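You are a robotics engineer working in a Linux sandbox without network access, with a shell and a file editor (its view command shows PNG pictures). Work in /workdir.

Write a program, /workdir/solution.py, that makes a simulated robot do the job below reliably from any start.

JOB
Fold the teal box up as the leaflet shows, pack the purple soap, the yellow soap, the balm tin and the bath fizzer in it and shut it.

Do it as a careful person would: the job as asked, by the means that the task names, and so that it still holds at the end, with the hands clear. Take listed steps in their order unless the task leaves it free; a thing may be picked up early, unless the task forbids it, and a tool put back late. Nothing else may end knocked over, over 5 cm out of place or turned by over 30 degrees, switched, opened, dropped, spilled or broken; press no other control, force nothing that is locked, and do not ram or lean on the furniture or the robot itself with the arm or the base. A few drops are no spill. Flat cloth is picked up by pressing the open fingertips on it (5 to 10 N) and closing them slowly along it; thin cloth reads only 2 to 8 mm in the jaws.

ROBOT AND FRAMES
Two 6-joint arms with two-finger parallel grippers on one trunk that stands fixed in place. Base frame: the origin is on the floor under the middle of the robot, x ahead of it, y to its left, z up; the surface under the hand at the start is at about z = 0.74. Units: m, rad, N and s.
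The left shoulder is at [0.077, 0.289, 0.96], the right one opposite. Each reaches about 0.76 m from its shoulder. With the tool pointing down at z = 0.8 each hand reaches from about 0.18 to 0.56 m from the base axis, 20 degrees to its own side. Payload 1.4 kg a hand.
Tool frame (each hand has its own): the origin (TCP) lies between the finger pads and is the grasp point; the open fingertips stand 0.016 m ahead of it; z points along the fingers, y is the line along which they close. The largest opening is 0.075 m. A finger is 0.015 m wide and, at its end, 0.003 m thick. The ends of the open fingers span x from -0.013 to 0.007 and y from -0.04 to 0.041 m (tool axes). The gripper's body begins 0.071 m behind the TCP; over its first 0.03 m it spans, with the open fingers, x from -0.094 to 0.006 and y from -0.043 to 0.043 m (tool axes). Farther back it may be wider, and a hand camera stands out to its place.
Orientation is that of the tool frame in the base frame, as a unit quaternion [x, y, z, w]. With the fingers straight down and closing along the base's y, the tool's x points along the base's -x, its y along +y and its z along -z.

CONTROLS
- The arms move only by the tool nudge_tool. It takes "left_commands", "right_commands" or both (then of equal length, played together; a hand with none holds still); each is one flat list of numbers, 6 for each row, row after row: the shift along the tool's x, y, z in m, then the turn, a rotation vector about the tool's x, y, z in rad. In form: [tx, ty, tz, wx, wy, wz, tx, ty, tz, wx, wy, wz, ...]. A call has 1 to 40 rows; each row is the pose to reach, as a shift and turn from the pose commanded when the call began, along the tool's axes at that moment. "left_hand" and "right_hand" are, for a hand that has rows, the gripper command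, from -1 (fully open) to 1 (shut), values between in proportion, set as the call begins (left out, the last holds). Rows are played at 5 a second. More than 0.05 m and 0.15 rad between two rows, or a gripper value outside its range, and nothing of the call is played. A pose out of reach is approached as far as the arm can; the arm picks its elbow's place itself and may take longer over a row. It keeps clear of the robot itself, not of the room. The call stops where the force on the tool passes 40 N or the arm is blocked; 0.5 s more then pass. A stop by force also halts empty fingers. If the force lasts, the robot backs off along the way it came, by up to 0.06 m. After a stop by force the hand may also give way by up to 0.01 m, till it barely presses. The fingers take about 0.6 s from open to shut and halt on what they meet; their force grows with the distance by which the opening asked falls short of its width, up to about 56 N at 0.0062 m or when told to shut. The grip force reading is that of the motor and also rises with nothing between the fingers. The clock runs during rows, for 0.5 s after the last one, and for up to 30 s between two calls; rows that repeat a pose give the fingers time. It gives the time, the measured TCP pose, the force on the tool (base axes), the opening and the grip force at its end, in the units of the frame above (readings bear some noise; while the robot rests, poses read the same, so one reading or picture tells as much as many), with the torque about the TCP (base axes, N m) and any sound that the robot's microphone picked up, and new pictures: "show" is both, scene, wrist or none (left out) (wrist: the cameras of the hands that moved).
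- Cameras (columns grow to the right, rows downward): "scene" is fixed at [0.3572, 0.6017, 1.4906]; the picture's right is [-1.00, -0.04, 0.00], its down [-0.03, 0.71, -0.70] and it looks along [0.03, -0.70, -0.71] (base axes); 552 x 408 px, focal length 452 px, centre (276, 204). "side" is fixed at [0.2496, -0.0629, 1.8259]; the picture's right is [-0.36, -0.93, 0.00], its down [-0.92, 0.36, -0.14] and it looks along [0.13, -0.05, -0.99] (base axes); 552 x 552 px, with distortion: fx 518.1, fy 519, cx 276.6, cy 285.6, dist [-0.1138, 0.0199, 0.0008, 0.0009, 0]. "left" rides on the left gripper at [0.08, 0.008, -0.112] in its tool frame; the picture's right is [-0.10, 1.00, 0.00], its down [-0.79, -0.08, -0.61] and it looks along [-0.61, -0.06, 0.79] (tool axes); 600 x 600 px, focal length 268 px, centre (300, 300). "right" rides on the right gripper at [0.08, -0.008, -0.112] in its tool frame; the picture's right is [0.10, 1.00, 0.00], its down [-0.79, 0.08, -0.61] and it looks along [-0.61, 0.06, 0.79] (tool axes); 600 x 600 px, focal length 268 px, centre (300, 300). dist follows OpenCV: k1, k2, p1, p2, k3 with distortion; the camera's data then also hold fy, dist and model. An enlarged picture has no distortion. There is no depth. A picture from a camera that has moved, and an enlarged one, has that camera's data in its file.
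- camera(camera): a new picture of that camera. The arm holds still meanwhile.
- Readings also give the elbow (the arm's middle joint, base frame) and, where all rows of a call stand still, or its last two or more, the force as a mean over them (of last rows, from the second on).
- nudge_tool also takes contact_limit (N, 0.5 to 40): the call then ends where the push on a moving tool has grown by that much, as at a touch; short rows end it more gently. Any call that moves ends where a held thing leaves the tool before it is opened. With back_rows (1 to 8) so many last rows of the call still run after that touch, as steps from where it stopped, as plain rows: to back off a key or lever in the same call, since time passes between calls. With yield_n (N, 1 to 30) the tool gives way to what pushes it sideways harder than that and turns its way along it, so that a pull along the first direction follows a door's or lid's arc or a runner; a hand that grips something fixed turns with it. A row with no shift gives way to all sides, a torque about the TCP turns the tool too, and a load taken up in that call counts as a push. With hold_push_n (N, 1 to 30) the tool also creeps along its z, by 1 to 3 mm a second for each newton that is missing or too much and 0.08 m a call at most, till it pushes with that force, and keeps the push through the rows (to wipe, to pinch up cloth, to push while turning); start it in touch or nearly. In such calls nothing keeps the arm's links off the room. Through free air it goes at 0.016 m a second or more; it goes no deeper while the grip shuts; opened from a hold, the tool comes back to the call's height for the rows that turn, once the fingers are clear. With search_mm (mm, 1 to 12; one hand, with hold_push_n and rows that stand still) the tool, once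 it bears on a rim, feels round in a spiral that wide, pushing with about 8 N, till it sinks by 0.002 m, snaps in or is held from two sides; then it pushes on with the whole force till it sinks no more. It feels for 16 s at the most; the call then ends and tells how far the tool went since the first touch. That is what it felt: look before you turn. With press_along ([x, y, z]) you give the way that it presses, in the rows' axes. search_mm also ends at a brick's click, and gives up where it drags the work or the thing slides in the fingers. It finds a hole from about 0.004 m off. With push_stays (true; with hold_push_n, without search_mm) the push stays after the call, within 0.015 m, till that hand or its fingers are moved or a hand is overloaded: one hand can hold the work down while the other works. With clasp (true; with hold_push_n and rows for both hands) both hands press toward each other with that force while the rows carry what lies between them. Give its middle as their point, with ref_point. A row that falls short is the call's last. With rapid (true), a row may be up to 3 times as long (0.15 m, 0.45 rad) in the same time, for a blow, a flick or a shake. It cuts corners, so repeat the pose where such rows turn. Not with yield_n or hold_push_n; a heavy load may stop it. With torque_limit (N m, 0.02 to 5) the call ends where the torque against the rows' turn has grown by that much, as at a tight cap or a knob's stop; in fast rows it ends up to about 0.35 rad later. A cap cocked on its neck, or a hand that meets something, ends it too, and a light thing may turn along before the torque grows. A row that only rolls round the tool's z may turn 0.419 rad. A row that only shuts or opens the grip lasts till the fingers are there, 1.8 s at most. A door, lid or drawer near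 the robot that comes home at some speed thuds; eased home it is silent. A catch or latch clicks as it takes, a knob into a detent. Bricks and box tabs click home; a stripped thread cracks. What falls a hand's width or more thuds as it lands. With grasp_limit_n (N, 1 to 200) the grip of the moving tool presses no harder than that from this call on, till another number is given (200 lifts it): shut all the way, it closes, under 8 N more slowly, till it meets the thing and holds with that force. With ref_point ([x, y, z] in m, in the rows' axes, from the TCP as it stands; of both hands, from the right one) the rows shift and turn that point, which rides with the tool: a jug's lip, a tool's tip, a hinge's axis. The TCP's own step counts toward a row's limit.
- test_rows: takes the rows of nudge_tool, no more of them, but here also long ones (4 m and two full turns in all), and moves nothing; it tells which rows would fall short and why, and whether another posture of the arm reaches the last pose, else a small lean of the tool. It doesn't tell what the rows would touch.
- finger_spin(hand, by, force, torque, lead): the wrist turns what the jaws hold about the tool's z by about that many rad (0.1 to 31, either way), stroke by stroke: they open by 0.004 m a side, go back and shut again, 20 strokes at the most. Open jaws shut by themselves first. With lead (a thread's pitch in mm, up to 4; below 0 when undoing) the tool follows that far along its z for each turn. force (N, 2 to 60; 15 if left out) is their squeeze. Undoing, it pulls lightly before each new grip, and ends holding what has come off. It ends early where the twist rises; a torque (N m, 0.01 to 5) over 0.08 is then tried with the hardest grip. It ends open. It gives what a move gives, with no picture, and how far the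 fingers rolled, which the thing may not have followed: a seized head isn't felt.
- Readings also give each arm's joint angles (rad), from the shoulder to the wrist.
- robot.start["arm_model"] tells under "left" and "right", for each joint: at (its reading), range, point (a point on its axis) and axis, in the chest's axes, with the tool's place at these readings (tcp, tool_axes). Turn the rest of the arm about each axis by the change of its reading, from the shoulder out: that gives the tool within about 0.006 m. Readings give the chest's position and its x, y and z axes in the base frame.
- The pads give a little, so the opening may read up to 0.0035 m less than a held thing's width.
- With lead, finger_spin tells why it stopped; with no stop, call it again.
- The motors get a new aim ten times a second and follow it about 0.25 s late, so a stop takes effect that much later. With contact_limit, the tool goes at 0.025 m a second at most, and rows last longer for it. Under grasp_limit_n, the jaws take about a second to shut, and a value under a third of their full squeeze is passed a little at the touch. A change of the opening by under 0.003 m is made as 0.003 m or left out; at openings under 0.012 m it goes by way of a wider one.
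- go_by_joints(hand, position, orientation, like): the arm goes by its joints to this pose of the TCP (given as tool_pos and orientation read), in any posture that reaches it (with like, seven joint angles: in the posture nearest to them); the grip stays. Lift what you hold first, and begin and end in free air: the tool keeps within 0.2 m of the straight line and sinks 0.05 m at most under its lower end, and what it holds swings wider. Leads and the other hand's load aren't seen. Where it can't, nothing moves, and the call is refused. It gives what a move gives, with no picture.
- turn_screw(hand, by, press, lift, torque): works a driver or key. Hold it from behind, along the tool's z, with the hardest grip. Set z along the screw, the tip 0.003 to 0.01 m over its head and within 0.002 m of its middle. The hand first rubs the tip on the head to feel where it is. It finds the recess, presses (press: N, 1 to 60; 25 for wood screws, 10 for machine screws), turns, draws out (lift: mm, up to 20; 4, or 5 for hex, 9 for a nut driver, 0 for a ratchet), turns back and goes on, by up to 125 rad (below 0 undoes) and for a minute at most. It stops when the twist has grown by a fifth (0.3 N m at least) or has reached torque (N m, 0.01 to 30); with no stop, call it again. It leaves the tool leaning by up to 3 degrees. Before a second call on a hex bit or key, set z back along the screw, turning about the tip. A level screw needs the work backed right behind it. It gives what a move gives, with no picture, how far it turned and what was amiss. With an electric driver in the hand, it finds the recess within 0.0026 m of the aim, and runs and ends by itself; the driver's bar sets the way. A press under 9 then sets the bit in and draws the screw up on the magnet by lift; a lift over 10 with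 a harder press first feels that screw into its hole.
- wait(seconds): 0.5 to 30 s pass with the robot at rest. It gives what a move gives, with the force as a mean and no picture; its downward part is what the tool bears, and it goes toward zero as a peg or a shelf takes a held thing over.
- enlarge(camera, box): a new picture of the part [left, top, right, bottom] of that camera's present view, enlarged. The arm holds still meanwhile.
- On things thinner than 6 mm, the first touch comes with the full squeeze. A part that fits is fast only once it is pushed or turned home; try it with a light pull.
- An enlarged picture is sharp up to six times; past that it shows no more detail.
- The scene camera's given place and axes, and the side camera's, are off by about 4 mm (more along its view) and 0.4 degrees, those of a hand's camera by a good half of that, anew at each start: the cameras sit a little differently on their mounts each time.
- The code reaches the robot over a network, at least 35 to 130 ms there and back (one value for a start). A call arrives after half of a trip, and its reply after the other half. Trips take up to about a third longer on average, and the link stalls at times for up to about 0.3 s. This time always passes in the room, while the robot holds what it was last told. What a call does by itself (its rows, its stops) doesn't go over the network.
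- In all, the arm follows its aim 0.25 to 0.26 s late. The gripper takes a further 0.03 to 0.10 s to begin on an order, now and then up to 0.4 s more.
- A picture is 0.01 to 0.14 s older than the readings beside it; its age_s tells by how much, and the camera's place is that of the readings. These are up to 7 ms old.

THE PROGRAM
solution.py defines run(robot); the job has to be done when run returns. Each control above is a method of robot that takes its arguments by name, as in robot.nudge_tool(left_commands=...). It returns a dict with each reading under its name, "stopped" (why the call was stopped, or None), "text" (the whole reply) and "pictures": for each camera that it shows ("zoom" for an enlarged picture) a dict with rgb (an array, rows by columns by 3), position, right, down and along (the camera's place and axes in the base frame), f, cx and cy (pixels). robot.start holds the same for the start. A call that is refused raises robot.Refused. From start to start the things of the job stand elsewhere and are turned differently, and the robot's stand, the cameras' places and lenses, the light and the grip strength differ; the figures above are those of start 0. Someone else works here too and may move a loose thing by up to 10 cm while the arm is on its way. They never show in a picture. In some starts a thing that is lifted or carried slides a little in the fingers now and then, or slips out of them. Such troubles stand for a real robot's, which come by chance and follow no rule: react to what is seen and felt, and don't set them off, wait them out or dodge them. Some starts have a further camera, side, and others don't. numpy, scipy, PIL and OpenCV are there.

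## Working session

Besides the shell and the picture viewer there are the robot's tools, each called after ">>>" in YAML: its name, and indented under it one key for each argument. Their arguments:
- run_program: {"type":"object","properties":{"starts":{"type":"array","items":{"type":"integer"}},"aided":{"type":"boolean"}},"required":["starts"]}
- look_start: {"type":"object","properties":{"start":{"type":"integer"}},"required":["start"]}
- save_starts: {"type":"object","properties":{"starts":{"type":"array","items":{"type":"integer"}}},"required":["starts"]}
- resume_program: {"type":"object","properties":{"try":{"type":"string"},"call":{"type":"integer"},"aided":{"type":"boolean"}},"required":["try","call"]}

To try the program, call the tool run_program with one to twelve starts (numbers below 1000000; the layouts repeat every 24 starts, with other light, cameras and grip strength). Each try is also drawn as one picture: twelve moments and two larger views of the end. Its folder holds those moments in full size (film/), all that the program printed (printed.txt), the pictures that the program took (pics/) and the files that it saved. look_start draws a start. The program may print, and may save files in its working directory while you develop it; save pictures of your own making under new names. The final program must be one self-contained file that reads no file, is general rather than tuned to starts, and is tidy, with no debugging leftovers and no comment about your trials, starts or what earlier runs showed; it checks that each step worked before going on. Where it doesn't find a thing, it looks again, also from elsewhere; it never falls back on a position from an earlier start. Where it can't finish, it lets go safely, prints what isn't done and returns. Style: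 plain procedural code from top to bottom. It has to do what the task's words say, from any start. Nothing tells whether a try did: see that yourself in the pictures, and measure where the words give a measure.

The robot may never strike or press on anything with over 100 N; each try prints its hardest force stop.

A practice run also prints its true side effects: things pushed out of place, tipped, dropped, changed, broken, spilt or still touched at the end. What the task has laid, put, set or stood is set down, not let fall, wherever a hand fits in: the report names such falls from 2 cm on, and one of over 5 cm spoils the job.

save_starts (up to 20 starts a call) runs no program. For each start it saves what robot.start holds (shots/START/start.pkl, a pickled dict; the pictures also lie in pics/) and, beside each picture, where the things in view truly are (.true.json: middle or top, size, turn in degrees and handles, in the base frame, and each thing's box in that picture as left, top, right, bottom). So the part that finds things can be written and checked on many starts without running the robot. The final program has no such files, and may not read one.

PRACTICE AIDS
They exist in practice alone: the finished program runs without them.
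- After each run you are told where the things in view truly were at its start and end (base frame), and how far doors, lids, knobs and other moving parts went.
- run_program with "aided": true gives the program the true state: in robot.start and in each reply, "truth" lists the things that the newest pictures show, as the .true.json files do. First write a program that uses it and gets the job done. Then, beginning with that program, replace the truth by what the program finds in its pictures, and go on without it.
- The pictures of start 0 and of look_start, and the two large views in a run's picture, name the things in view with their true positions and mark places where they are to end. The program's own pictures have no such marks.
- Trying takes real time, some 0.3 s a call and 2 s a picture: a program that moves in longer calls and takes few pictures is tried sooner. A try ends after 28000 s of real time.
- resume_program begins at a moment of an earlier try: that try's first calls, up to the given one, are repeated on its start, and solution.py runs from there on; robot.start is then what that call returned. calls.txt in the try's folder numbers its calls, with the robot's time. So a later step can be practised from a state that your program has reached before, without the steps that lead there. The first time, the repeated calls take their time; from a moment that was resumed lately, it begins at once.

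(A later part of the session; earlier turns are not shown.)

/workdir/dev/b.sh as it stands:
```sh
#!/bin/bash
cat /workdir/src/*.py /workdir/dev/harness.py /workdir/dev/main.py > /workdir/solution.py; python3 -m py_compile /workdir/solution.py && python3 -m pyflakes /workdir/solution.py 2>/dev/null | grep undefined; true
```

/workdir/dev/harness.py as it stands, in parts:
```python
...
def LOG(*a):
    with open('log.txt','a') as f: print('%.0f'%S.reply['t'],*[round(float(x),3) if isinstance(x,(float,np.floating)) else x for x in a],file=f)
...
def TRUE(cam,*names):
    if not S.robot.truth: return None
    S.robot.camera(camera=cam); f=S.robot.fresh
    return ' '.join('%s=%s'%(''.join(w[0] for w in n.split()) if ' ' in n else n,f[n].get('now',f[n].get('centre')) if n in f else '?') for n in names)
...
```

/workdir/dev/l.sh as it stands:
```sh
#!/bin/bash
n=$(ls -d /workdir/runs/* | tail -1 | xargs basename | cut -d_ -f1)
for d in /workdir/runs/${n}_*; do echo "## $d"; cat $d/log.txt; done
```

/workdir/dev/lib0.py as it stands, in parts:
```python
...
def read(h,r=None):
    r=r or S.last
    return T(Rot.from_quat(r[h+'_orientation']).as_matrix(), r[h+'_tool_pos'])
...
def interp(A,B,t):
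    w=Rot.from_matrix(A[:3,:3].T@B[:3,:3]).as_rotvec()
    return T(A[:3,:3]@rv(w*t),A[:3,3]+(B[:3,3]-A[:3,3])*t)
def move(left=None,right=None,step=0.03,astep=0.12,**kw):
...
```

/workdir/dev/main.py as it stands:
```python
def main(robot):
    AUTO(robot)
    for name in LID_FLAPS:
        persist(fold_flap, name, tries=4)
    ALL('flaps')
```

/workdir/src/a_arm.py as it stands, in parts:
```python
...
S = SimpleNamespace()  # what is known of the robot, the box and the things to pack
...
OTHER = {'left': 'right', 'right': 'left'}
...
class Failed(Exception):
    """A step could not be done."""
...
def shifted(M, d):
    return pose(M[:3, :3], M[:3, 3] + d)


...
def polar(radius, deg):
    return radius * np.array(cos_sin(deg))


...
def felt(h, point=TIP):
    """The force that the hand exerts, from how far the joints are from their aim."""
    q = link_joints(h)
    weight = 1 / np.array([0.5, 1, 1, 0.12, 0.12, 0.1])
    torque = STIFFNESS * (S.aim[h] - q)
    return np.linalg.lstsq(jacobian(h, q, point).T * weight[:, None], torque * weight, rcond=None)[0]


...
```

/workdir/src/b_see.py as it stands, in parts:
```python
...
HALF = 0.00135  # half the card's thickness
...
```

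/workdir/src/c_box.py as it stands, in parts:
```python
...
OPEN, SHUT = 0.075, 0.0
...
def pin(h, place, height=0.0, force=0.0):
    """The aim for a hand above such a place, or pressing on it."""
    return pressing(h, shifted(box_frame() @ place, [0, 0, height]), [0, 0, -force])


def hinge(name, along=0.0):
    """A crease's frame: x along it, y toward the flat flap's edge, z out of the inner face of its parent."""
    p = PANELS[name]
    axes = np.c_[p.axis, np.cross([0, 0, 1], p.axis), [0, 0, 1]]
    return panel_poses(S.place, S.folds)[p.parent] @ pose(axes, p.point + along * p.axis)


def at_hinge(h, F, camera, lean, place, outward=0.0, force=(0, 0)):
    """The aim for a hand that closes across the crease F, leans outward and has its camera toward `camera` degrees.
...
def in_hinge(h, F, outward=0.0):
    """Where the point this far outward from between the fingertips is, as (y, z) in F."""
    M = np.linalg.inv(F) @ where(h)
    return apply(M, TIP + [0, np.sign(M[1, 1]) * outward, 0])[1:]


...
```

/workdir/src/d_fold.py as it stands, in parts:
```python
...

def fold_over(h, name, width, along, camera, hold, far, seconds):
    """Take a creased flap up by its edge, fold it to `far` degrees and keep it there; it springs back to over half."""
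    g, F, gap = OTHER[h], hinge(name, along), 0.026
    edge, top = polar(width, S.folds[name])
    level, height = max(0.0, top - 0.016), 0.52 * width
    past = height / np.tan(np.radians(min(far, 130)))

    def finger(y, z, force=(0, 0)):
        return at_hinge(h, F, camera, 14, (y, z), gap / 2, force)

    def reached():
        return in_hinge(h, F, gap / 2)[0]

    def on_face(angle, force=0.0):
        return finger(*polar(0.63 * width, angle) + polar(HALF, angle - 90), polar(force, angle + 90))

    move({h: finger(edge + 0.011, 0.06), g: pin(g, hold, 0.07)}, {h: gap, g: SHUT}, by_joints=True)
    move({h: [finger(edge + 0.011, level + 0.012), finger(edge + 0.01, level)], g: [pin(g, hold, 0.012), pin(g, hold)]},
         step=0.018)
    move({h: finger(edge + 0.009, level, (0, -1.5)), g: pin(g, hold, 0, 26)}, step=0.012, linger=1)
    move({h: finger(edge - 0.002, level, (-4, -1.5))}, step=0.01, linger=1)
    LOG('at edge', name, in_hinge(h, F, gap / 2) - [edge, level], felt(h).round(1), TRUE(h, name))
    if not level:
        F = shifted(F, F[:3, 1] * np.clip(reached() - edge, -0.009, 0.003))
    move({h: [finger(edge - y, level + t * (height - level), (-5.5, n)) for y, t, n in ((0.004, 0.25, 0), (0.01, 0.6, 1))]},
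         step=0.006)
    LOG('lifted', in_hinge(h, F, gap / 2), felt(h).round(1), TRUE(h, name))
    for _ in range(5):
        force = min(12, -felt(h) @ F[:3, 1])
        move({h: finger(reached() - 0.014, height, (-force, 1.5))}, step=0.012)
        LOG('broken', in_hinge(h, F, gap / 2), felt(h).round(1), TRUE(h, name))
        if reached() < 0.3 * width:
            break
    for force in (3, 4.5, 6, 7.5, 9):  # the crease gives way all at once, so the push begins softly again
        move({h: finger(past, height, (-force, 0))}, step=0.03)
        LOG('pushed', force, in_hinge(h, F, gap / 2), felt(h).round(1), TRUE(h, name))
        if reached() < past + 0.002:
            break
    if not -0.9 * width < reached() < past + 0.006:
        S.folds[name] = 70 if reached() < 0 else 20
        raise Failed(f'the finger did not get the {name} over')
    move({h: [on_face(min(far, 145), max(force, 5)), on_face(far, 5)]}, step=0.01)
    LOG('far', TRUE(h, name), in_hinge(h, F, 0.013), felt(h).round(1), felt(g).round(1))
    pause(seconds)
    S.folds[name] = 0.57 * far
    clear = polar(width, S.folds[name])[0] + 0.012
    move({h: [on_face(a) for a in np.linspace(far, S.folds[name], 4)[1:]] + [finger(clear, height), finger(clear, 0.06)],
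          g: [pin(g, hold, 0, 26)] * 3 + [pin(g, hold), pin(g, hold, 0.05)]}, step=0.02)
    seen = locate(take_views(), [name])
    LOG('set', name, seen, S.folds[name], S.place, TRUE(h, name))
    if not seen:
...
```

```bash
cd /workdir; cat src/b_see.py
```

```text
# ---------------------------------------------------------------- the box as a model
# Box frame: origin in the middle of the base, on the card's middle plane; x toward the lid, y to the left.

HALF = 0.00135  # half the card's thickness


def mirrored(points):
    return points + [(x, -y) for x, y in points[::-1]]


def panel(parent, point, axis, corners):
    """A panel of the flat blank (given in mm) with points along the edges of both its faces."""
    p = np.array(corners) / 1000
    if np.sum(p[:, 0] * np.roll(p[:, 1], -1) - p[:, 1] * np.roll(p[:, 0], -1)) < 0:
        p = p[::-1]
    rim, along = [], []
    for a, b in zip(p, np.roll(p, -1, 0)):
        length = np.linalg.norm(b - a)
        count = max(1, round(length / 0.005))
        for z in (HALF, -HALF):
            rim += [[*(a + (b - a) * (i + 0.5) / count), z] for i in range(count)]
            along += [[*((b - a) / length), 0]] * count
    grid = np.mgrid[-0.17:0.3:0.014, -0.133:0.135:0.014].reshape(2, -1).T
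    face = [[*g, 0] for g in grid if cv2.pointPolygonTest(np.float32(p * 1000), tuple(g * 1000), False) > 0]
    return SimpleNamespace(parent=parent, point=np.array([*point, 0]) / 1000, axis=np.array([*axis, 0.0]),
                           corners=p, rim=np.array(rim), along=np.array(along), face=np.array(face).reshape(-1, 3))


def blank():
    panels = {
        'base': panel(None, (0, 0), (1, 0), mirrored([(-76.5, 91.5), (76.5, 91.5)])),
        'front': panel('base', (-76.5, 0), (0, 1), mirrored([(-119.5, 92.5), (-76.5, 92.5)])),
        'top': panel('front', (-119.5, 0), (0, 1), mirrored([(-126.5, 92.5), (-119.5, 92.5)])),
        'inner': panel('top', (-126.5, 0), (0, 1), mirrored(
            [(-167.5, 33), (-170.3, 33), (-170.3, 67), (-167.5, 67), (-167.5, 85.5), (-126.5, 88.5)])),
        'back': panel('base', (76.5, 0), (0, -1), mirrored([(76.5, 91.5), (120.5, 91.5)])),
        'lid': panel('back', (120.5, 0), (0, -1), mirrored([(120.5, 88), (263.5, 88)])),
        'tuck': panel('lid', (263.5, 0), (0, -1), mirrored([(263.5, 82), (298.6, 70.5)]))}
    wall = [(-74.4, 91.5), (74.4, 91.5), (74.4, 134.4), (-74.4, 134.4)]
    ear = [(73.3, 95), (124, 95), (124, 123), (105, 132.8), (73.3, 132.8)]
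    wing = [(126.5, 88), (127.5, 94), (132, 101), (142.5, 109), (164, 122), (243.6, 122), (257, 88)]
    for h, s in SIGN.items():
        panels[h + ' side'] = panel('base', (0, 91.5 * s), (s, 0), [(x, s * y) for x, y in wall])
        panels[h + ' front ear'] = panel(h + ' side', (-73.3, 0), (0, 1), [(-x, s * y) for x, y in ear])
        panels[h + ' back ear'] = panel(h + ' side', (73.3, 0), (0, -1), [(x, s * y) for x, y in ear])
        panels[h + ' wing'] = panel('lid', (0, 88 * s), (s, 0), [(x, s * y) for x, y in wing])
    return panels


PANELS = blank()


def box_frame(place=None):
    x, y, yaw = S.place if place is None else place
    return pose(turn([0, 0, yaw]), [x, y, TABLE + HALF])


def panel_poses(place, folds):
    poses = {'base': box_frame(place)}
    for name, p in PANELS.items():
        if p.parent:
            R = turn(p.axis * np.radians(folds.get(name, 0)))
            poses[name] = poses[p.parent] @ pose(R, p.point - R @ p.point)
    return poses


# ---------------------------------------------------------------- pictures

GRIPPER = np.s_[380:, 105:525]  # the part of a hand camera's picture that shows the gripper's body


def make_view(h, picture):
    """A hand camera's picture, colour-balanced on the card and sorted into card, background and the rest."""
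    rgb = cv2.GaussianBlur(picture['rgb'].astype(np.float32), (0, 0), 0.7)
    total = rgb.sum(2) + 12
    card = ((rgb[..., 1] - rgb[..., 0]) / total > 0.12) & ((rgb[..., 2] - rgb[..., 0]) / total > 0.08)
    if h not in S.balance and card.sum() > 3000:
        S.balance[h] = np.float32([40, 80, 74] / np.median(rgb[card], 0))
    rgb *= S.balance.get(h, 1)
    red, green, blue = cv2.split(rgb)
    total = red + green + blue + 12
    teal = np.minimum(green - red, 1.3 * (blue - red)) / total
    clear = (teal < 0.03) & ((((red - blue) / total > 0.125) & (total > 100)) | (total > 260))
    clear[GRIPPER] = False
    given = pose(np.c_[picture['right'], picture['down'], picture['along']], picture['position'])
    return SimpleNamespace(hand=h, rgb=rgb, red=red, teal=teal, clear=np.float32(clear),
                           vote=np.float32(teal > 0.1) - clear, f=picture['f'],
                           centre=np.array([picture['cx'], picture['cy']]), q=link_joints(h),
                           mount=np.linalg.inv(reading(h)) @ given, error=np.zeros(6))


def take_views(hands=HANDS):
    return [make_view(h, S.robot.camera(camera=h)['pictures'][h]) for h in hands]


def camera_pose(view, calibration=None):
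    c = S.calibration[view.hand] if calibration is None else calibration
    return nudged(true_pose(view.hand, view.q, c) @ pose(turn(c[12:]), c[9:12]) @ view.mount, view.error)


def nudged(C, e):
    return pose(turn(e[3:]) @ C[:3, :3], C[:3, 3] + e[:3])


def project(view, C, points):
    d = (points - C[:3, 3]) @ C[:3, :3]
    return d[..., :2] / np.maximum(d[..., 2:], 0.001) * view.f + view.centre


def lookup(image, uv):
    u, v = np.float32(uv[..., 0] - 0.5), np.float32(uv[..., 1] - 0.5)
    return cv2.remap(image, u, v, cv2.INTER_LINEAR, borderMode=cv2.BORDER_CONSTANT)


def in_front(corners, near=0.02):
    """The part of a polygon, in camera axes, that lies in front of the camera."""
    if corners[:, 2].min() >= near:
        return corners
    kept = []
    for a, b in zip(corners, np.roll(corners, -1, 0)):
        if a[2] >= near:
            kept.append(a)
        if (a[2] >= near) != (b[2] >= near):
            kept.append(a + (b - a) * (near - a[2]) / (b[2] - a[2]))
    return np.array(kept)


def silhouette(view, C, poses):
    mask = np.zeros(view.red.shape, np.uint8)
    inverse = np.linalg.inv(C)
    for name, M in poses.items():
        A = inverse @ M
        for z in (HALF, -HALF):
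            d = in_front(PANELS[name].corners @ A[:3, :2].T + z * A[:3, 2] + A[:3, 3])
            if len(d) > 2:
                uv = d[:, :2] / d[:, 2:] * view.f + view.centre - 0.5
                cv2.fillPoly(mask, [np.int32(np.round(uv * 16))], 1, shift=4)
    return mask


def find_edges(view, C, poses, reach):
    """For points on the model's outline: their panel, their place on it, the edge seen near by, its normal."""
    names = list(poses)
    which = np.concatenate([[i] * len(PANELS[n].rim) for i, n in enumerate(names)])
    local = np.concatenate([PANELS[n].rim for n in names])
    points = np.concatenate([apply(poses[n], PANELS[n].rim) for n in names])
    twins = np.concatenate([apply(poses[n], PANELS[n].rim * [1, 1, -1]) for n in names])
    along = np.concatenate([PANELS[n].along @ poses[n][:3, :3].T for n in names])
    uv = project(view, C, points)
    t = project(view, C, points + 0.001 * along) - uv
    normal = np.c_[t[:, 1], -t[:, 0]] / (np.linalg.norm(t, axis=1, keepdims=True) + 1e-12)
    mask = silhouette(view, C, poses)
    size = np.array(mask.shape[::-1])

    def covered(distance):
        q = np.clip(uv + distance * normal, 0, size - 1).astype(int)
        return mask[q[:, 1], q[:, 0]] > 0

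    normal[covered(2) & ~covered(-2)] *= -1
    keep = covered(-2) & ~covered(2) & ~covered(5) & ~covered(8) & (uv > 4).all(1) & (uv < size - 4).all(1)
    keep &= ((points - C[:3, 3]) @ C[:3, 2] > 0.03) & (((project(view, C, twins) - uv) * normal).sum(1) <= 0)
    which, local, uv, normal = which[keep], local[keep], uv[keep], normal[keep]
    if not keep.any():
        return which, local, uv, normal
    s = np.arange(-reach - 9, reach + 5)
    line = uv[:, None] + s[None, :, None] * normal[:, None]
    teal, clear, red = (lookup(image, line) for image in (view.teal, view.clear, view.red))
    k = np.arange(9, len(s) - 4)
    good = (np.max([teal[:, k - d] for d in (2, 3, 5, 7, 9)], 0) > 0.1) & (clear[:, k - 3] < 0.5)
    good &= (clear[:, k + 3] > 0.5) & (clear[:, k + 4] > 0.5)
    rise = np.pad(red[:, 2:] - red[:, :-2], ((0, 0), (1, 1)))
    score = good * rise[:, k] * np.exp(-0.5 * (s[k] / (reach + 1)) ** 2)
    row, best = np.arange(len(uv)), k[score.argmax(1)]
    a, b, c = rise[row, best - 1], rise[row, best], rise[row, best + 1]
    offset = s[best] + np.clip(0.5 * (a - c) / np.minimum(a - 2 * b + c, -1e-3), -1, 1)
    found = score.max(1) > 5
    return which[found], local[found], (uv + offset[:, None] * normal)[found], normal[found]


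def pose_stack(state, hinges):
    folds = {**S.folds, **dict(zip(hinges, np.degrees(state[3:])))}
    return panel_poses(state[:3], folds)


def fit(views, hinges=(), spread=(0.01, 0.01, 0.06), calibrate=None, reaches=(20, 14, 9, 6, 4, 3)):
    """Fit the box's place, the given hinges and, if a prior is given, the arms' calibration to the outline."""
    n = 3 + len(hinges)
    x = np.concatenate([S.place, np.radians([S.folds[k] for k in hinges]), *S.calibration.values(),
                        np.zeros(6 * len(views))])
    sigma = np.concatenate([spread, np.full(len(hinges), 0.15), *[calibrate or [1e-7] * 15] * 2,
                            ([0.0012] * 3 + [0.004] * 3) * len(views)])
    start = x.copy()
    for view in views:
        view.error = np.zeros(6)
    for reach in reaches:
        poses = pose_stack(x[:n], hinges)
        edges = [find_edges(view, camera_pose(view), poses, reach) for view in views]
        for _ in range(2):
            stacks = [np.array(list(pose_stack(x[:n] + d, hinges).values())) for d in [0, *1e-5 * np.eye(n)]]
            H, g = np.diag(sigma ** -2.0), (x - start) / sigma ** 2
            for i, (view, (which, local, uv, normal)) in enumerate(zip(views, edges)):
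                C = camera_pose(view)
                points = [np.einsum('nij,nj->ni', A[which, :3, :3], local) + A[which, :3, 3] for A in stacks]
                cameras = [nudged(C, d) for d in 1e-5 * np.eye(6)]
                columns = [*range(n), *range(n + 30 + 6 * i, n + 36 + 6 * i)]
                if calibrate:
                    cameras += [camera_pose(view, S.calibration[view.hand] + d) for d in 1e-5 * np.eye(15)]
                    columns += list(n + 15 * HANDS.index(view.hand) + np.arange(15))
                seen = [project(view, C, p) for p in points] + [project(view, D, points[0]) for D in cameras]
                misses = ((np.array(seen) - uv) * normal).sum(2)
                J, scale = (misses[1:] - misses[0]).T / 1e-5, max(0.7, reach / 4)
                weight = 1 / (scale ** 2 + misses[0] ** 2)
                H[np.ix_(columns, columns)] += J.T @ (J * weight[:, None])
                g[columns] += J.T @ (weight * misses[0])
                view.matches = int(np.sum(np.abs(misses[0]) < 1))
            x = x - np.linalg.solve(H, g)
            S.calibration = {h: x[n + 15 * i:n + 15 * i + 15] for i, h in enumerate(HANDS)}
            for i, view in enumerate(views):
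                view.error = x[n + 30 + 6 * i:n + 36 + 6 * i]
    S.place = x[:3]
    S.folds.update(zip(hinges, np.degrees(x[3:n])))


def agreement(views):
    """The share of the model's silhouette, as far as it isn't hidden, in which card is seen."""
    poses = panel_poses(S.place, S.folds)
    inside = [cv2.erode(silhouette(v, camera_pose(v), poses), np.ones((11, 11), np.uint8)) > 0 for v in views]
    votes = np.concatenate([cv2.medianBlur(np.uint8(v.vote + 1), 15)[mask] - 1.0 for v, mask in zip(views, inside)])
    return np.sum(votes > 0) / (np.sum(votes != 0) + 1)


def search_place(views, reach, swing):
    """Coarse search for the box's place round the one last known."""
    poses = panel_poses((0, 0, 0), S.folds)
    points = np.concatenate([apply(poses[n], PANELS[n].face) for n in PANELS])
    for step in (0.02, 0.006):
        shifts = np.mgrid[-reach:reach + 1e-6:step, -reach:reach + 1e-6:step].reshape(2, -1).T + S.place[:2]
        best = []
        for yaw in S.place[2] + np.arange(-swing, swing + 1e-6, 5 * step):
            trial = points @ turn([0, 0, yaw]).T + np.c_[shifts, np.zeros(len(shifts))][:, None]
            score = sum(lookup(v.vote, project(v, camera_pose(v), trial)).sum(1) for v in views)
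            best.append((score.max(), *shifts[score.argmax()], yaw))
        S.place = np.array(max(best)[1:])
        reach, swing = 0.024, 0.12


def cover(views, folds):
    """The pixels of card, less those of background, within the silhouette of the box folded like this."""
    poses = panel_poses(S.place, folds)
    return sum(np.sum(v.vote[silhouette(v, camera_pose(v), poses) > 0]) for v in views)


def search_folds(views, hinges):
    """Coarse search for the angles of these hinges, leaning to the expected ones."""
    expected = dict(S.folds)
    for name in list(hinges) * min(2, len(hinges)):
        S.folds[name] = max([expected[name], *range(0, 121, 6)],
                            key=lambda angle: cover(views, {**S.folds, name: angle}) - 1.5 * abs(angle - expected[name]))


def mask_things(view):
    """Take the things to pack and the inside of the tray out of a view, so that they aren't mistaken for the table."""
    shapes = [(THINGS[name].seen * [1.3, 1.4, 1]) @ turn([0, 0, yaw]).T + [x, y, TABLE]
              for name, (x, y, yaw) in S.things.items()]
    if S.folds['inner'] > 45:
        shapes.append(apply(box_frame(), outline(0.14, 0.17, 0.005, (0.022,))))
    inverse = np.linalg.inv(camera_pose(view))
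    for points in shapes:
        d = in_front(apply(inverse, np.r_[points, points - [0, 0, 0.02]]))
        if len(d) > 2:
            hull = cv2.convexHull(np.int32(d[:, :2] / d[:, 2:] * view.f + view.centre))
            cv2.fillConvexPoly(view.clear, hull, 0)
    view.vote = np.float32(view.teal > 0.1) - view.clear


def locate(views, hinges=()):
    """Update the box's place and these hinges from the views; False if the model doesn't match them."""
    place, folds = S.place, dict(S.folds)
    for view in views:
        mask_things(view)
    for reach, swing in ((0, 0), (0.06, 0.3), (0.16, 0.8)):
        S.place, S.folds = place, dict(folds)
        if reach:
            search_place(views, reach, swing)
        fit(views, reaches=(20, 14, 9))
        search_folds(views, hinges)
        fit(views, hinges, reaches=(14, 9, 6, 4, 3))
        if agreement(views) > 0.95 and sum(v.matches for v in views) > 60:
            return True
    S.place, S.folds = place, folds
    return False


def mount_error(views):
    """How far the camera is from its given place on the hand, judged by where it shows the open fingertips."""
    view = views[0]
    finger = np.mean([v.vote != 0 for v in views], 0) < 0.4
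    tips = []
    for u, v in project(view, view.mount, np.array([[0.006, 0.039, 0.016], [0.006, -0.039, 0.016]])).astype(int):
        rows, columns = np.nonzero(finger[v - 12:v + 25, u - 15:u + 15])
        if len(rows) < 60:
            return np.zeros(3)
        tips.append([u - 14.5 + np.average(columns, weights=np.clip(rows[30] + 1 - rows, 0, None)),
                     v - 11.5 + rows[:30].mean()])
    rays = np.c_[(tips - view.centre) / view.f, [1, 1]] @ view.mount[:3, :3].T
    rays /= rays[:, 2:]
    seen = view.mount[:3, 3] + rays.mean(0) * 0.078 / (rays[0, 1] - rays[1, 1])
    return np.clip([0.0046, -0.0002, 0.0113] - seen, -0.007, 0.007)


def calibrate(views):
    """Find the flat blank and, with it as the target, each arm's joint, base and camera errors."""
    S.place, S.folds = np.array([0.4, 0.0, 0.0]), {name: 0.0 for name in PANELS}
    S.calibration = {h: np.zeros(15) for h in HANDS}
    for h in HANDS:
        S.calibration[h][9:12] = mount_error([v for v in views if v.hand == h])
    search_place(views[:4], 0.2, 1.2)
    prior = [0.03] * 6 + [0.006] * 3 + [0.001] * 3 + [0.004] * 3
    fit(views, spread=(0.03, 0.03, 0.2), calibrate=prior, reaches=(45, 35, 25, 18, 12, 8, 5, 4, 3))
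    return all(agreement([v]) > 0.9 for v in views) and np.median([v.matches for v in views]) > 60
```

```bash
cd /workdir; sed -i '/S.folds\[name\] = 70 if reached/d' src/d_fold.py; dev/b.sh
```

```text
(no output)
```

>>> resume_program:
  try: "113_start33"
  call: 388
  aided: true

```text
start 33: the program ran to its end; ended at 802 s after 160 calls; force stops 0; side effects: none; picture: runs/114_start33/film.png
truly, at the start (base frame, m): teal box middle [0.341, 0.027, 0.741], turned -99.0 degrees; purple soap middle [0.293, 0.328, 0.751], turned -101.0 degrees; teal box inside top [0.343, 0.027, 0.743], turned -99.0 degrees; yellow soap middle [0.368, -0.214, 0.751], turned -84.0 degrees; balm tin middle [0.311, 0.23, 0.75], turned -78.0 degrees; bath fizzer middle [0.491, -0.164, 0.752], turned 17.0 degrees; teal box right side middle [0.323, -0.085, 0.741], turned to 0.0 degrees (shut 90.0, open 0.0); teal box right back ear middle [0.419, -0.1, 0.741], turned to 0.0 degrees (shut 90.0, open 0.0); teal box right front ear middle [0.224, -0.068, 0.741], turned to -0.0 degrees (shut 90.0, open 0.0); teal box left front ear middle [0.261, 0.155, 0.741], turned to -0.0 degrees (shut 90.0, open 0.0); teal box left side middle [0.36, 0.139, 0.741], turned to 0.0 degrees (shut 90.0, open 0.0); teal box back wall middle [0.438, 0.011, 0.741], turned to -0.0 degrees (shut 90.0, open 0.0); teal box front wall middle [0.244, 0.043, 0.741], turned to -0.0 degrees (shut 90.0, open 0.0); teal box wall top middle [0.22, 0.047, 0.741], turned to -0.0 degrees (shut 90.0, open 0.0); teal box right lid wing middle [0.516, -0.106, 0.741], turned to 0.0 degrees (shut 90.0, open 0.0); teal box inner wall middle [0.196, 0.051, 0.741], turned to 0.0 degrees (shut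 90.0, open 0.0)
truly, at the end (base frame, m): teal box middle [0.384, -0.055, 0.741], turned 1.0 degrees; purple soap middle [0.346, -0.018, 0.754], turned -178.0 degrees; teal box inside top [0.384, -0.053, 0.743], turned 1.0 degrees; yellow soap middle [0.419, -0.072, 0.754], turned -180.0 degrees; balm tin middle [0.422, -0.017, 0.753], turned -60.0 degrees; bath fizzer middle [0.344, -0.074, 0.755], turned -72.0 degrees; teal box lid flap middle [0.378, 0.216, 0.757], turned to 61.6 degrees (shut 90.0, open 0.0); teal box lid middle [0.38, 0.137, 0.741], turned to 0.0 degrees (shut 90.0, open 0.0); teal box right lid wing middle [0.463, 0.141, 0.757], turned to 101.2 degrees (shut 90.0, open 0.0); teal box left lid wing middle [0.294, 0.138, 0.758], turned to 95.7 degrees (shut 90.0, open 0.0); teal box back wall middle [0.382, 0.044, 0.741], turned to -0.0 degrees (shut 90.0, open 0.0); teal box wall top middle [0.385, -0.128, 0.785], turned to 83.0 degrees (shut 90.0, open 0.0); teal box left front ear middle [0.32, -0.129, 0.764], turned to 89.5 degrees (shut 90.0, open 0.0); teal box right back ear middle [0.45, 0.023, 0.763], turned to 83.8 degrees (shut 90.0, open 0.0); teal box left back ear middle [0.314, 0.02, 0.763], turned to 82.2 degrees (shut 90.0, open 0.0); teal box front wall middle [0.385, -0.131, 0.763], turned to 89.3 degrees (shut 90.0, open 0.0)
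truly, parts that move: teal box right side turns from 90 (shut) to 0 (open) degrees: 0 at the start, 0 to 134.8 on the way, 88.7 at the end; teal box right back ear turns from 90 (shut) to 0 (open) degrees: 0 at the start, -1.3 to 146.2 on the way, 83.8 at the end; teal box right front ear turns from 90 (shut) to 0 (open) degrees: -0 at the start, -1.3 to 154 on the way, 89.5 at the end; teal box left front ear turns from 90 (shut) to 0 (open) degrees: -0 at the start, -0.9 to 148.6 on the way, 89.5 at the end; teal box left side turns from 90 (shut) to 0 (open) degrees: 0 at the start, 0 to 134.7 on the way, 88.7 at the end; teal box back wall turns from 90 (shut) to 0 (open) degrees: -0 at the start, -1 to 1 on the way, -0 at the end; teal box front wall turns from 90 (shut) to 0 (open) degrees: -0 at the start, -0 to 89.9 on the way, 89.3 at the end; teal box wall top turns from 90 (shut) to 0 (open) degrees: -0 at the start, -0 to 97.5 on the way, 83 at the end
```

```bash
cd /workdir; dev/l.sh | grep -v "LOOK True\|found\|from" | cut -c1-130
```

```text
## /workdir/runs/114_start33
602 squeezed right wing 0.064 10.2 [ 0.0298 -0.0047]
603 rolled 0.058 10.0 rw=41.1
608 creased rw=15.7
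628 at edge right wing [-0.0045 -0.0013] [-4.2 -0.3 -1.3] rw=12.8
630 lifted [0.0269 0.0102] [-6.5 -0.4  1.2] rw=33.3
632 broken [0.0151 0.0219] [-7.3 -0.7  0.2] rw=61.7
633 broken [-0.0077  0.0237] [-6.4 -0.9 -0.4] rw=111.8
634 pushed 3 [-0.0119  0.0219] [-3.3 -0.8 -1.5] rw=119.7
635 pushed 4.5 [-0.0159  0.02  ] [-4.6 -0.5 -0.5] rw=129.4
636 far rw=172.0 [-0.0252  0.004 ] [-1.3  0.3 -3.9] [  0.9  -0.6 -22.2]
646 set right wing True 107.836 [ 0.3763 -0.0621  1.6006] rw=101.3
668 squeezed left wing 0.062 13.7 [ 0.0369 -0.0034]
670 rolled 0.057 10.1 lw=41.4
674 creased lw=16.1
692 at edge left wing [-0.0011 -0.0003] [ 4.5  0.6 -3.3] lw=12.9
694 lifted [0.0266 0.0116] [ 7.1  1.1 -2.1] lw=34.9
695 broken [0.0148 0.0206] [ 8.9  0.8 -1.9] lw=59.3
696 broken [-0.0155  0.0238] [ 6.1 -0.6  1.4] lw=123.9
697 pushed 3 [-0.035   0.0246] [ 0.3  0.2 -0.6] lw=63.2
697 !!FAILED fold_flap ['left wing'] the finger did not get the left wing over
722 at edge left wing [-0.0093  0.0007] [ 2.1 -0.  -0.4] lw=83.9
724 lifted [-0.0075  0.0202] [ 4.1 -0.   0.7] lw=107.3
725 broken [-0.0163  0.0175] [5.8 0.9 0.1] lw=128.9
726 pushed 3 [-0.0148  0.0176] [3.4 0.4 1.2] lw=127.9
727 far lw=163.2 [-0.0217  0.0062] [ 0.7  0.3 -3.8] [  1.8  -0.7 -23.2]
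736 set left wing True 102.9 [ 0.3783 -0.0656  1.581 ] lw=95.7
753 squeezed tuck 0.065 15.0 [ 0.0378 -0.0038]
755 rolled 0.06 10.0 tuck=44.7
760 creased tuck=17.7
762 drag right [ 0.3768 -0.1523  0.7763] 34.964
770 gripped 0.009
788 at edge tuck [-0.0034 -0.0015] [ 0.1 -3.5 -0.9] tuck=14.5
790 lifted [0.0251 0.0142] [ 0.8 -6.2 -1.3] tuck=44.7
791 broken [0.0073 0.0236] [ 1.1 -6.1 -0.1] tuck=80.6
792 pushed 3 [-0.0028  0.0234] [ 0.5 -4.9 -2.9] tuck=103.1
793 pushed 4.5 [-0.0061  0.0232] [ 0.6 -5.6 -2.1] tuck=111.2
794 far tuck=113.3 [-0.0079  0.0227] [ 0.5 -4.9 -1.8] [  1.2   0.1 -24.1]
799 set tuck True 67.822 [ 0.3738 -0.0624  1.5548] tuck=61.6
802 flaps fw=89.3 lbe=82.2 lfe=89.5 lw=95.7 rbe=83.8 rw=101.2 tuck=61.6 wt=83.0 [[0.384, -0.055, 0.741], 1.0, 0]
```

```bash
cd /workdir; python3 - <<'EOF'
p='src/d_fold.py'; s=open(p).read()
old=s[s.index("    for _ in range(5):\n        force = min(12"):s.index("        LOG('pushed', force")]
new='''    for force in np.arange(1.5, 10, 1.25):  # in small steps, because the crease gives way all at once
        move({h: finger(past, height, (-force, 1.5 if reached() > 0.3 * width else -0.5))}, step=0.012)
'''
s=s.replace(old,new)
open(p,'w').write(s)
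EOF
dev/b.sh; grep -h "checkpoint packed" runs/113_start{25,27,29,30,35}/log.txt
```

```text
576 == checkpoint packed call 391
620 == checkpoint packed call 402
596 == checkpoint packed call 393
568 == checkpoint packed call 388
584 == checkpoint packed call 394
```

>>> resume_program:
  try: "113_start35"
  call: 394
  aided: true

```text
start 35: the program ran to its end; ended at 946 s after 273 calls; force stops 0; side effects: none; picture: runs/115_start35/film.png
truly, at the start (base frame, m): teal box middle [0.41, 0.029, 0.741], turned -126.0 degrees; purple soap middle [0.366, 0.385, 0.751], turned -16.0 degrees; teal box inside top [0.411, 0.028, 0.743], turned -126.0 degrees; yellow soap middle [0.262, -0.207, 0.751], turned 79.0 degrees; balm tin middle [0.326, 0.269, 0.75], turned -158.0 degrees; bath fizzer middle [0.43, -0.182, 0.752], turned -51.0 degrees; teal box left front ear middle [0.396, 0.179, 0.741], turned to -0.0 degrees (shut 90.0, open 0.0); teal box right side middle [0.343, -0.062, 0.741], turned to 0.0 degrees (shut 90.0, open 0.0); teal box wall top middle [0.31, 0.102, 0.741], turned to -0.0 degrees (shut 90.0, open 0.0); teal box inner wall middle [0.291, 0.116, 0.741], turned to 0.0 degrees (shut 90.0, open 0.0); teal box front wall middle [0.331, 0.087, 0.741], turned to -0.0 degrees (shut 90.0, open 0.0); teal box right back ear middle [0.422, -0.12, 0.741], turned to 0.0 degrees (shut 90.0, open 0.0); teal box right front ear middle [0.262, -0.003, 0.741], turned to -0.0 degrees (shut 90.0, open 0.0); teal box left side middle [0.477, 0.12, 0.741], turned to 0.0 degrees (shut 90.0, open 0.0); teal box back wall middle [0.489, -0.029, 0.741], turned to -0.0 degrees (shut 90.0, open 0.0); teal box right lid wing middle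 [0.506, -0.169, 0.741], turned to 0.0 degrees (shut 90.0, open 0.0)
truly, at the end (base frame, m): teal box middle [0.376, -0.049, 0.741], turned -2.0 degrees; purple soap middle [0.419, -0.017, 0.754], turned -2.0 degrees; teal box inside top [0.376, -0.047, 0.743], turned -2.0 degrees; yellow soap middle [0.337, -0.07, 0.754], turned -2.0 degrees; balm tin middle [0.34, -0.016, 0.753], turned -151.0 degrees; bath fizzer middle [0.41, -0.071, 0.755], turned -111.0 degrees; teal box lid flap middle [0.386, 0.221, 0.757], turned to 61.9 degrees (shut 90.0, open 0.0); teal box lid middle [0.383, 0.142, 0.741], turned to 0.0 degrees (shut 90.0, open 0.0); teal box right lid wing middle [0.468, 0.142, 0.758], turned to 98.5 degrees (shut 90.0, open 0.0); teal box left lid wing middle [0.298, 0.148, 0.758], turned to 97.2 degrees (shut 90.0, open 0.0); teal box back wall middle [0.38, 0.049, 0.741], turned to -0.0 degrees (shut 90.0, open 0.0); teal box wall top middle [0.373, -0.123, 0.784], turned to 90.8 degrees (shut 90.0, open 0.0); teal box right back ear middle [0.446, 0.024, 0.763], turned to 84.4 degrees (shut 90.0, open 0.0); teal box left back ear middle [0.311, 0.03, 0.763], turned to 81.2 degrees (shut 90.0, open 0.0); teal box left front ear middle [0.309, -0.12, 0.763], turned to 89.5 degrees (shut 90.0, open 0.0); teal box front wall middle [0.373, -0.126, 0.763], turned to 89.3 degrees (shut 90.0, open 0.0)
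truly, parts that move: teal box left front ear turns from 90 (shut) to 0 (open) degrees: -0 at the start, -4.2 to 150.4 on the way, 89.5 at the end; teal box right side turns from 90 (shut) to 0 (open) degrees: 0 at the start, 0 to 134.7 on the way, 89.2 at the end; teal box wall top turns from 90 (shut) to 0 (open) degrees: -0 at the start, -0 to 97.9 on the way, 90.8 at the end; teal box inner wall turns from 90 (shut) to 0 (open) degrees: 0 at the start, 0 to 107.4 on the way, 88.2 at the end; teal box front wall turns from 90 (shut) to 0 (open) degrees: -0 at the start, -0 to 89.8 on the way, 89.3 at the end; teal box right back ear turns from 90 (shut) to 0 (open) degrees: 0 at the start, -1.1 to 149.5 on the way, 84.4 at the end; teal box right front ear turns from 90 (shut) to 0 (open) degrees: -0 at the start, -1.1 to 155.2 on the way, 89.5 at the end; teal box left side turns from 90 (shut) to 0 (open) degrees: 0 at the start, 0 to 136.4 on the way, 89.2 at the end
```

```bash
cd /workdir; dev/l.sh | grep -v "LOOK True\|found\|from" | cut -c1-130
```

```text
## /workdir/runs/115_start35
597 squeezed right wing 0.065 16.6 [ 0.0299 -0.0054]
600 rolled 0.034 0.0 rw=7.8
605 creased rw=7.8
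625 at edge right wing [-0.0047 -0.001 ] [-3.7 -0.2 -1.5] rw=7.7
627 lifted [0.0302 0.007 ] [-6.7  0.1  2. ] rw=20.9
628 pushed 1.5 [0.0229 0.0203] [-6.4 -0.3  2.8] rw=47.1
630 pushed 2.75 [0.0208 0.0216] [-7.4 -0.4  2.4] rw=51.2
631 pushed 4.0 [0.0204 0.0221] [-8.5 -0.5  2.1] rw=51.7
632 pushed 5.25 [0.0193 0.022 ] [-9.5 -0.5  1.9] rw=52.5
633 pushed 6.5 [0.0173 0.0232] [-10.4  -0.6   1.2] rw=56.1
634 pushed 7.75 [-0.0188  0.0222] [-7.6 -0.4  0.1] rw=143.7
636 far rw=70.9 [-0.0591  0.0015] [ 2.6 -0.4 -3.8] [  1.    0.2 -25.5]
646 set right wing True 63.651 [ 0.3752 -0.0607  1.5891] rw=63.0
651 !!FAILED fold_flap ['right wing'] the right wing does not stay in
676 at edge right wing [-0.0171 -0.0083] [-2.5  0.1  0.7] rw=74.0
678 lifted [-0.0038  0.0067] [-4.4  0.1  3.5] rw=83.2
679 pushed 1.5 [-0.0031  0.0079] [-3.3  0.2  3.4] rw=83.3
680 pushed 2.75 [-0.0036  0.0079] [-4.5  0.2  3.7] rw=86.5
681 pushed 4.0 [-0.0049  0.0077] [-5.7  0.2  3.8] rw=93.4
682 pushed 5.25 [-0.0061  0.008 ] [-6.8  0.2  3.6] rw=98.0
683 pushed 6.5 [-0.0077  0.0078] [-8.   0.3  3.8] rw=105.8
684 pushed 7.75 [-0.0088  0.0075] [-9.   0.3  4. ] rw=110.5
686 pushed 9.0 [-0.0096  0.0077] [-10.2   0.2   3.8] rw=114.8
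688 far rw=81.3 [-0.0044  0.0017] [-3.7 -0.1 -2.2] [  0.9   0.1 -25.3]
697 set right wing True 77.665 [ 0.3729 -0.0596  1.591 ] rw=70.9
703 !!FAILED fold_flap ['right wing'] the right wing does not stay in
727 at edge right wing [-0.0132 -0.0092] [-3.   0.1  1. ] rw=77.7
729 lifted [-0.005   0.0083] [-5.2  0.1  3.7] rw=90.3
730 pushed 1.5 [-0.0043  0.0099] [-3.2 -0.   2.9] rw=90.3
731 pushed 2.75 [-0.0046  0.0099] [-4.4 -0.1  2.9] rw=92.3
732 pushed 4.0 [-0.0063  0.0101] [-5.4 -0.1  3. ] rw=98.9
734 pushed 5.25 [-0.0079  0.0098] [-6.5 -0.   2.9] rw=106.3
735 pushed 6.5 [-0.0098  0.0096] [-7.6 -0.   3. ] rw=114.9
736 pushed 7.75 [-0.0113  0.0092] [-8.7  0.   3.3] rw=119.7
737 pushed 9.0 [-0.0171  0.0102] [-9.2  0.1  2.6] rw=144.2
739 far rw=79.1 [-0.0628  0.002 ] [ 2.9 -0.7 -4.1] [  1.    0.  -25.3]
749 set right wing True 61.129 [ 0.3735 -0.0591  1.5873] rw=60.4
754 !!FAILED fold_flap ['right wing'] the right wing does not stay in
778 at edge right wing [-0.0192 -0.0088] [-2.3  0.   0.6] rw=75.0
780 lifted [-0.0044  0.0059] [-4.1  0.1  3.4] rw=86.6
782 pushed 1.5 [-0.0046  0.0106] [-3.2 -0.   2.9] rw=92.5
783 pushed 2.75 [-0.0063  0.0102] [-4.3 -0.   3. ] rw=101.5
784 pushed 4.0 [-0.0083  0.0108] [-5.2 -0.1  2.7] rw=109.9
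785 pushed 5.25 [-0.0115  0.0097] [-6.1  0.1  2.9] rw=124.5
786 pushed 6.5 [-0.0159  0.01  ] [-6.9  0.2  2.7] rw=142.5
788 far rw=172.0 [-0.0329  0.0046] [-0.4 -0.2 -4.8] [  1.    0.1 -25.2]
797 set right wing True 102.374 [ 0.3723 -0.0582  1.5891] rw=101.6
819 squeezed left wing 0.064 11.4 [ 0.036 -0.003]
821 rolled 0.059 9.4 lw=42.9
826 creased lw=16.6
843 at edge left wing [-0.0005 -0.0004] [ 4.7  0.3 -2.3] lw=12.8
845 lifted [0.0263 0.0113] [ 7.2  0.6 -2.2] lw=33.9
846 pushed 1.5 [0.0238 0.0114] [ 8.7  2.3 -1.7] lw=34.6
847 pushed 2.75 [0.0227 0.0122] [10.1  2.  -2.1] lw=36.5
848 pushed 4.0 [0.0211 0.0125] [11.   1.5 -1.9] lw=37.2
849 pushed 5.25 [0.0188 0.0132] [11.7  1.  -1.5] lw=39.0
850 pushed 6.5 [0.0153 0.015 ] [12.6  0.6 -3.2] lw=42.0
851 pushed 7.75 [0.0023 0.019 ] [11.8 -0.  -2.8] lw=85.1
852 pushed 9.0 [-0.0539  0.034 ] [ 3.7 -0.4 -0.6] lw=72.4
852 !!FAILED fold_flap ['left wing'] the finger did not get the left wing over
876 at edge left wing [-0.0091  0.    ] [ 2.1 -0.6  1.3] lw=87.1
878 lifted [-0.0068  0.0189] [ 4.  -0.3  1.4] lw=108.8
880 pushed 1.5 [-0.0083  0.0177] [ 3.6  0.5 -3.1] lw=114.1
880 pushed 2.75 [-0.0086  0.018 ] [ 4.7  0.4 -2.6] lw=114.4
881 pushed 4.0 [-0.0094  0.0178] [ 5.7  0.2 -1.6] lw=117.8
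882 pushed 5.25 [-0.0136  0.0191] [ 6.1 -0.  -0.8] lw=125.9
884 far lw=165.7 [-0.0205  0.0059] [ 1.   0.2 -4.1] [  0.9  -0.4 -24. ]
893 set left wing True 103.057 [ 0.3712 -0.0564  1.5267] lw=97.2
911 squeezed tuck 0.064 13.4 [ 0.0373 -0.0043]
913 rolled 0.04 0.0 tuck=13.0
918 creased tuck=13.0
931 at edge tuck [-0.003  -0.0019] [-0.1 -3.6 -1. ] tuck=10.5
933 lifted [0.0281 0.0121] [ 0.1 -6.5 -0.9] tuck=34.9
934 pushed 1.5 [0.0188 0.0206] [ 0.3 -7.9 -1.7] tuck=57.8
935 pushed 2.75 [0.0046 0.023 ] [ 0.4 -6.4 -1.2] tuck=83.3
936 pushed 4.0 [-0.0028  0.0229] [ 0.3 -6.  -2.2] tuck=101.0
937 pushed 5.25 [-0.0082  0.0218] [ 0.3 -5.8 -1.6] tuck=113.6
938 far tuck=113.7 [-0.0091  0.0218] [ 0.2 -4.6 -1.6] [  1.   -0.3 -24.2]
943 set tuck True 67.089 [ 0.3709 -0.0519  1.5149] tuck=61.9
946 flaps fw=89.3 lbe=81.2 lfe=89.5 lw=97.2 rbe=84.4 rw=98.5 tuck=61.9 wt=90.8 [[0.376, -0.049, 0.741], -2.0, 0]
```

```bash
cd /workdir; python3 - <<'EOF'
p='src/d_fold.py'; s=open(p).read()
old=s[s.index("def fold_over("):s.index("    LOG('far', TRUE(h, name)")]
new='''def fold_over(h, name, width, along, camera, hold, far, seconds):
    """Take a creased flap up by its edge, fold it to `far` degrees and keep it there; it springs back to over half."""
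    g, F, gap, start = OTHER[h], hinge(name, along), 0.026, S.folds[name]
    edge, top = polar(width, start)
    height = 0.52 * width
    level, past = np.clip(top - 0.014, 0, height), height / np.tan(np.radians(min(far, 130)))

    def finger(y, z, force=(0, 0)):
        return at_hinge(h, F, camera, 14, (y, z), gap / 2, force)

    def reached():
        return in_hinge(h, F, gap / 2)[0]

    def on_edge(angle):
        """The fingertip rises with the edge, so that their friction helps it along and doesn't jam it."""
        y, z = polar(width, angle)
        return finger(y - 0.004, min(z - top + level, 0.68 * width), (-6, np.interp(angle, [15, 35, 55, 75], [0, 2, 2, 0.5])))

    def on_face(angle, force=0.0):
        return finger(*polar(0.63 * width, angle) + polar(HALF, angle - 90), polar(force, angle + 90))

    move({h: finger(edge + 0.011, 0.06), g: pin(g, hold, 0.07)}, {h: gap, g: SHUT}, by_joints=True)
    move({h: [finger(edge + 0.011, level + 0.012), finger(edge + 0.01, level)], g: [pin(g, hold, 0.012), pin(g, hold)]},
         step=0.018)
    move({h: finger(edge + 0.009, level, (0, 0 if level else -1.5)), g: pin(g, hold, 0, 26)}, step=0.012, linger=1)
    if not level:
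        move({h: finger(edge - 0.002, 0, (-4, -1.5))}, step=0.01, linger=1)
        LOG('at edge', name, in_hinge(h, F, gap / 2) - [edge, level], felt(h).round(1), TRUE(h, name))
        F = shifted(F, F[:3, 1] * np.clip(reached() - edge, -0.009, 0.003))
    if start < 50:
        move({h: [on_edge(angle) for angle in np.linspace(start, 75, 7)]}, step=0.006)
        LOG('lifted', in_hinge(h, F, gap / 2), felt(h).round(1), TRUE(h, name))
        if not -0.8 * width < reached() < 0.4 * width:
            raise Failed(f'the {name} does not come up')
    for force in (2.5, 3.75, 5, 6.25, 7.5, 8.75):  # in small steps, lest the soft arm leap over the flap
        move({h: finger(past, height, (-force, 0))}, step=0.012)
        LOG('pushed', force, in_hinge(h, F, gap / 2), felt(h).round(1), TRUE(h, name))
        if reached() < past + 0.002:
            break
    if not -0.9 * width < reached() < past + 0.006:
        raise Failed(f'the {name} does not go over')
    move({h: [on_face(min(far, 145), max(force, 5)), on_face(far, 5)]}, step=0.01)
'''
s=s.replace(old,new)
open(p,'w').write(s)
EOF
dev/b.sh
```

```text
(no output)
```

>>> resume_program:
  try: "113_start35"
  call: 394
  aided: true

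```text
start 35: the program ran to its end; ended at 860 s after 196 calls; force stops 0; side effects: none; picture: runs/116_start35/film.png
truly, at the start (base frame, m): teal box middle [0.41, 0.029, 0.741], turned -126.0 degrees; purple soap middle [0.366, 0.385, 0.751], turned -16.0 degrees; teal box inside top [0.411, 0.028, 0.743], turned -126.0 degrees; yellow soap middle [0.262, -0.207, 0.751], turned 79.0 degrees; balm tin middle [0.326, 0.269, 0.75], turned -158.0 degrees; bath fizzer middle [0.43, -0.182, 0.752], turned -51.0 degrees; teal box left front ear middle [0.396, 0.179, 0.741], turned to -0.0 degrees (shut 90.0, open 0.0); teal box right side middle [0.343, -0.062, 0.741], turned to 0.0 degrees (shut 90.0, open 0.0); teal box wall top middle [0.31, 0.102, 0.741], turned to -0.0 degrees (shut 90.0, open 0.0); teal box inner wall middle [0.291, 0.116, 0.741], turned to 0.0 degrees (shut 90.0, open 0.0); teal box front wall middle [0.331, 0.087, 0.741], turned to -0.0 degrees (shut 90.0, open 0.0); teal box right back ear middle [0.422, -0.12, 0.741], turned to 0.0 degrees (shut 90.0, open 0.0); teal box right front ear middle [0.262, -0.003, 0.741], turned to -0.0 degrees (shut 90.0, open 0.0); teal box left side middle [0.477, 0.12, 0.741], turned to 0.0 degrees (shut 90.0, open 0.0); teal box back wall middle [0.489, -0.029, 0.741], turned to -0.0 degrees (shut 90.0, open 0.0); teal box right lid wing middle [0.506, -0.169, 0.741], turned to 0.0 degrees (shut 90.0, open 0.0)
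truly, at the end (base frame, m): teal box middle [0.379, -0.058, 0.741], turned -2.0 degrees; purple soap middle [0.422, -0.025, 0.754], turned -1.0 degrees; teal box inside top [0.379, -0.057, 0.743], turned -2.0 degrees; yellow soap middle [0.34, -0.08, 0.754], turned -1.0 degrees; balm tin middle [0.343, -0.024, 0.753], turned -150.0 degrees; bath fizzer middle [0.413, -0.08, 0.755], turned -111.0 degrees; teal box lid flap middle [0.386, 0.212, 0.757], turned to 62.6 degrees (shut 90.0, open 0.0); teal box lid middle [0.384, 0.133, 0.741], turned to 0.0 degrees (shut 90.0, open 0.0); teal box right lid wing middle [0.47, 0.133, 0.758], turned to 95.7 degrees (shut 90.0, open 0.0); teal box left lid wing middle [0.3, 0.138, 0.758], turned to 97.6 degrees (shut 90.0, open 0.0); teal box back wall middle [0.382, 0.04, 0.741], turned to -0.0 degrees (shut 90.0, open 0.0); teal box wall top middle [0.377, -0.132, 0.784], turned to 90.9 degrees (shut 90.0, open 0.0); teal box right back ear middle [0.449, 0.016, 0.763], turned to 84.4 degrees (shut 90.0, open 0.0); teal box left back ear middle [0.314, 0.02, 0.763], turned to 81.1 degrees (shut 90.0, open 0.0); teal box front wall middle [0.377, -0.135, 0.763], turned to 89.3 degrees (shut 90.0, open 0.0); teal box inner wall middle [0.378, -0.128, 0.763], turned to 88.2 degrees (shut 90.0, open 0.0)
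truly, parts that move: teal box left front ear turns from 90 (shut) to 0 (open) degrees: -0 at the start, -0 to 89.5 on the way, 89.5 at the end; teal box right side turns from 90 (shut) to 0 (open) degrees: 0 at the start, 0 to 89.2 on the way, 89.2 at the end; teal box wall top turns from 90 (shut) to 0 (open) degrees: -0 at the start, -0 to 90.9 on the way, 90.9 at the end; teal box inner wall turns from 90 (shut) to 0 (open) degrees: 0 at the start, 0 to 88.2 on the way, 88.2 at the end; teal box front wall turns from 90 (shut) to 0 (open) degrees: -0 at the start, -0 to 89.3 on the way, 89.3 at the end; teal box right back ear turns from 90 (shut) to 0 (open) degrees: 0 at the start, 0 to 84.4 on the way, 84.4 at the end; teal box right front ear turns from 90 (shut) to 0 (open) degrees: -0 at the start, -0 to -0 on the way, -0 at the end; teal box left side turns from 90 (shut) to 0 (open) degrees: 0 at the start, 0 to 89.2 on the way, 89.2 at the end
```

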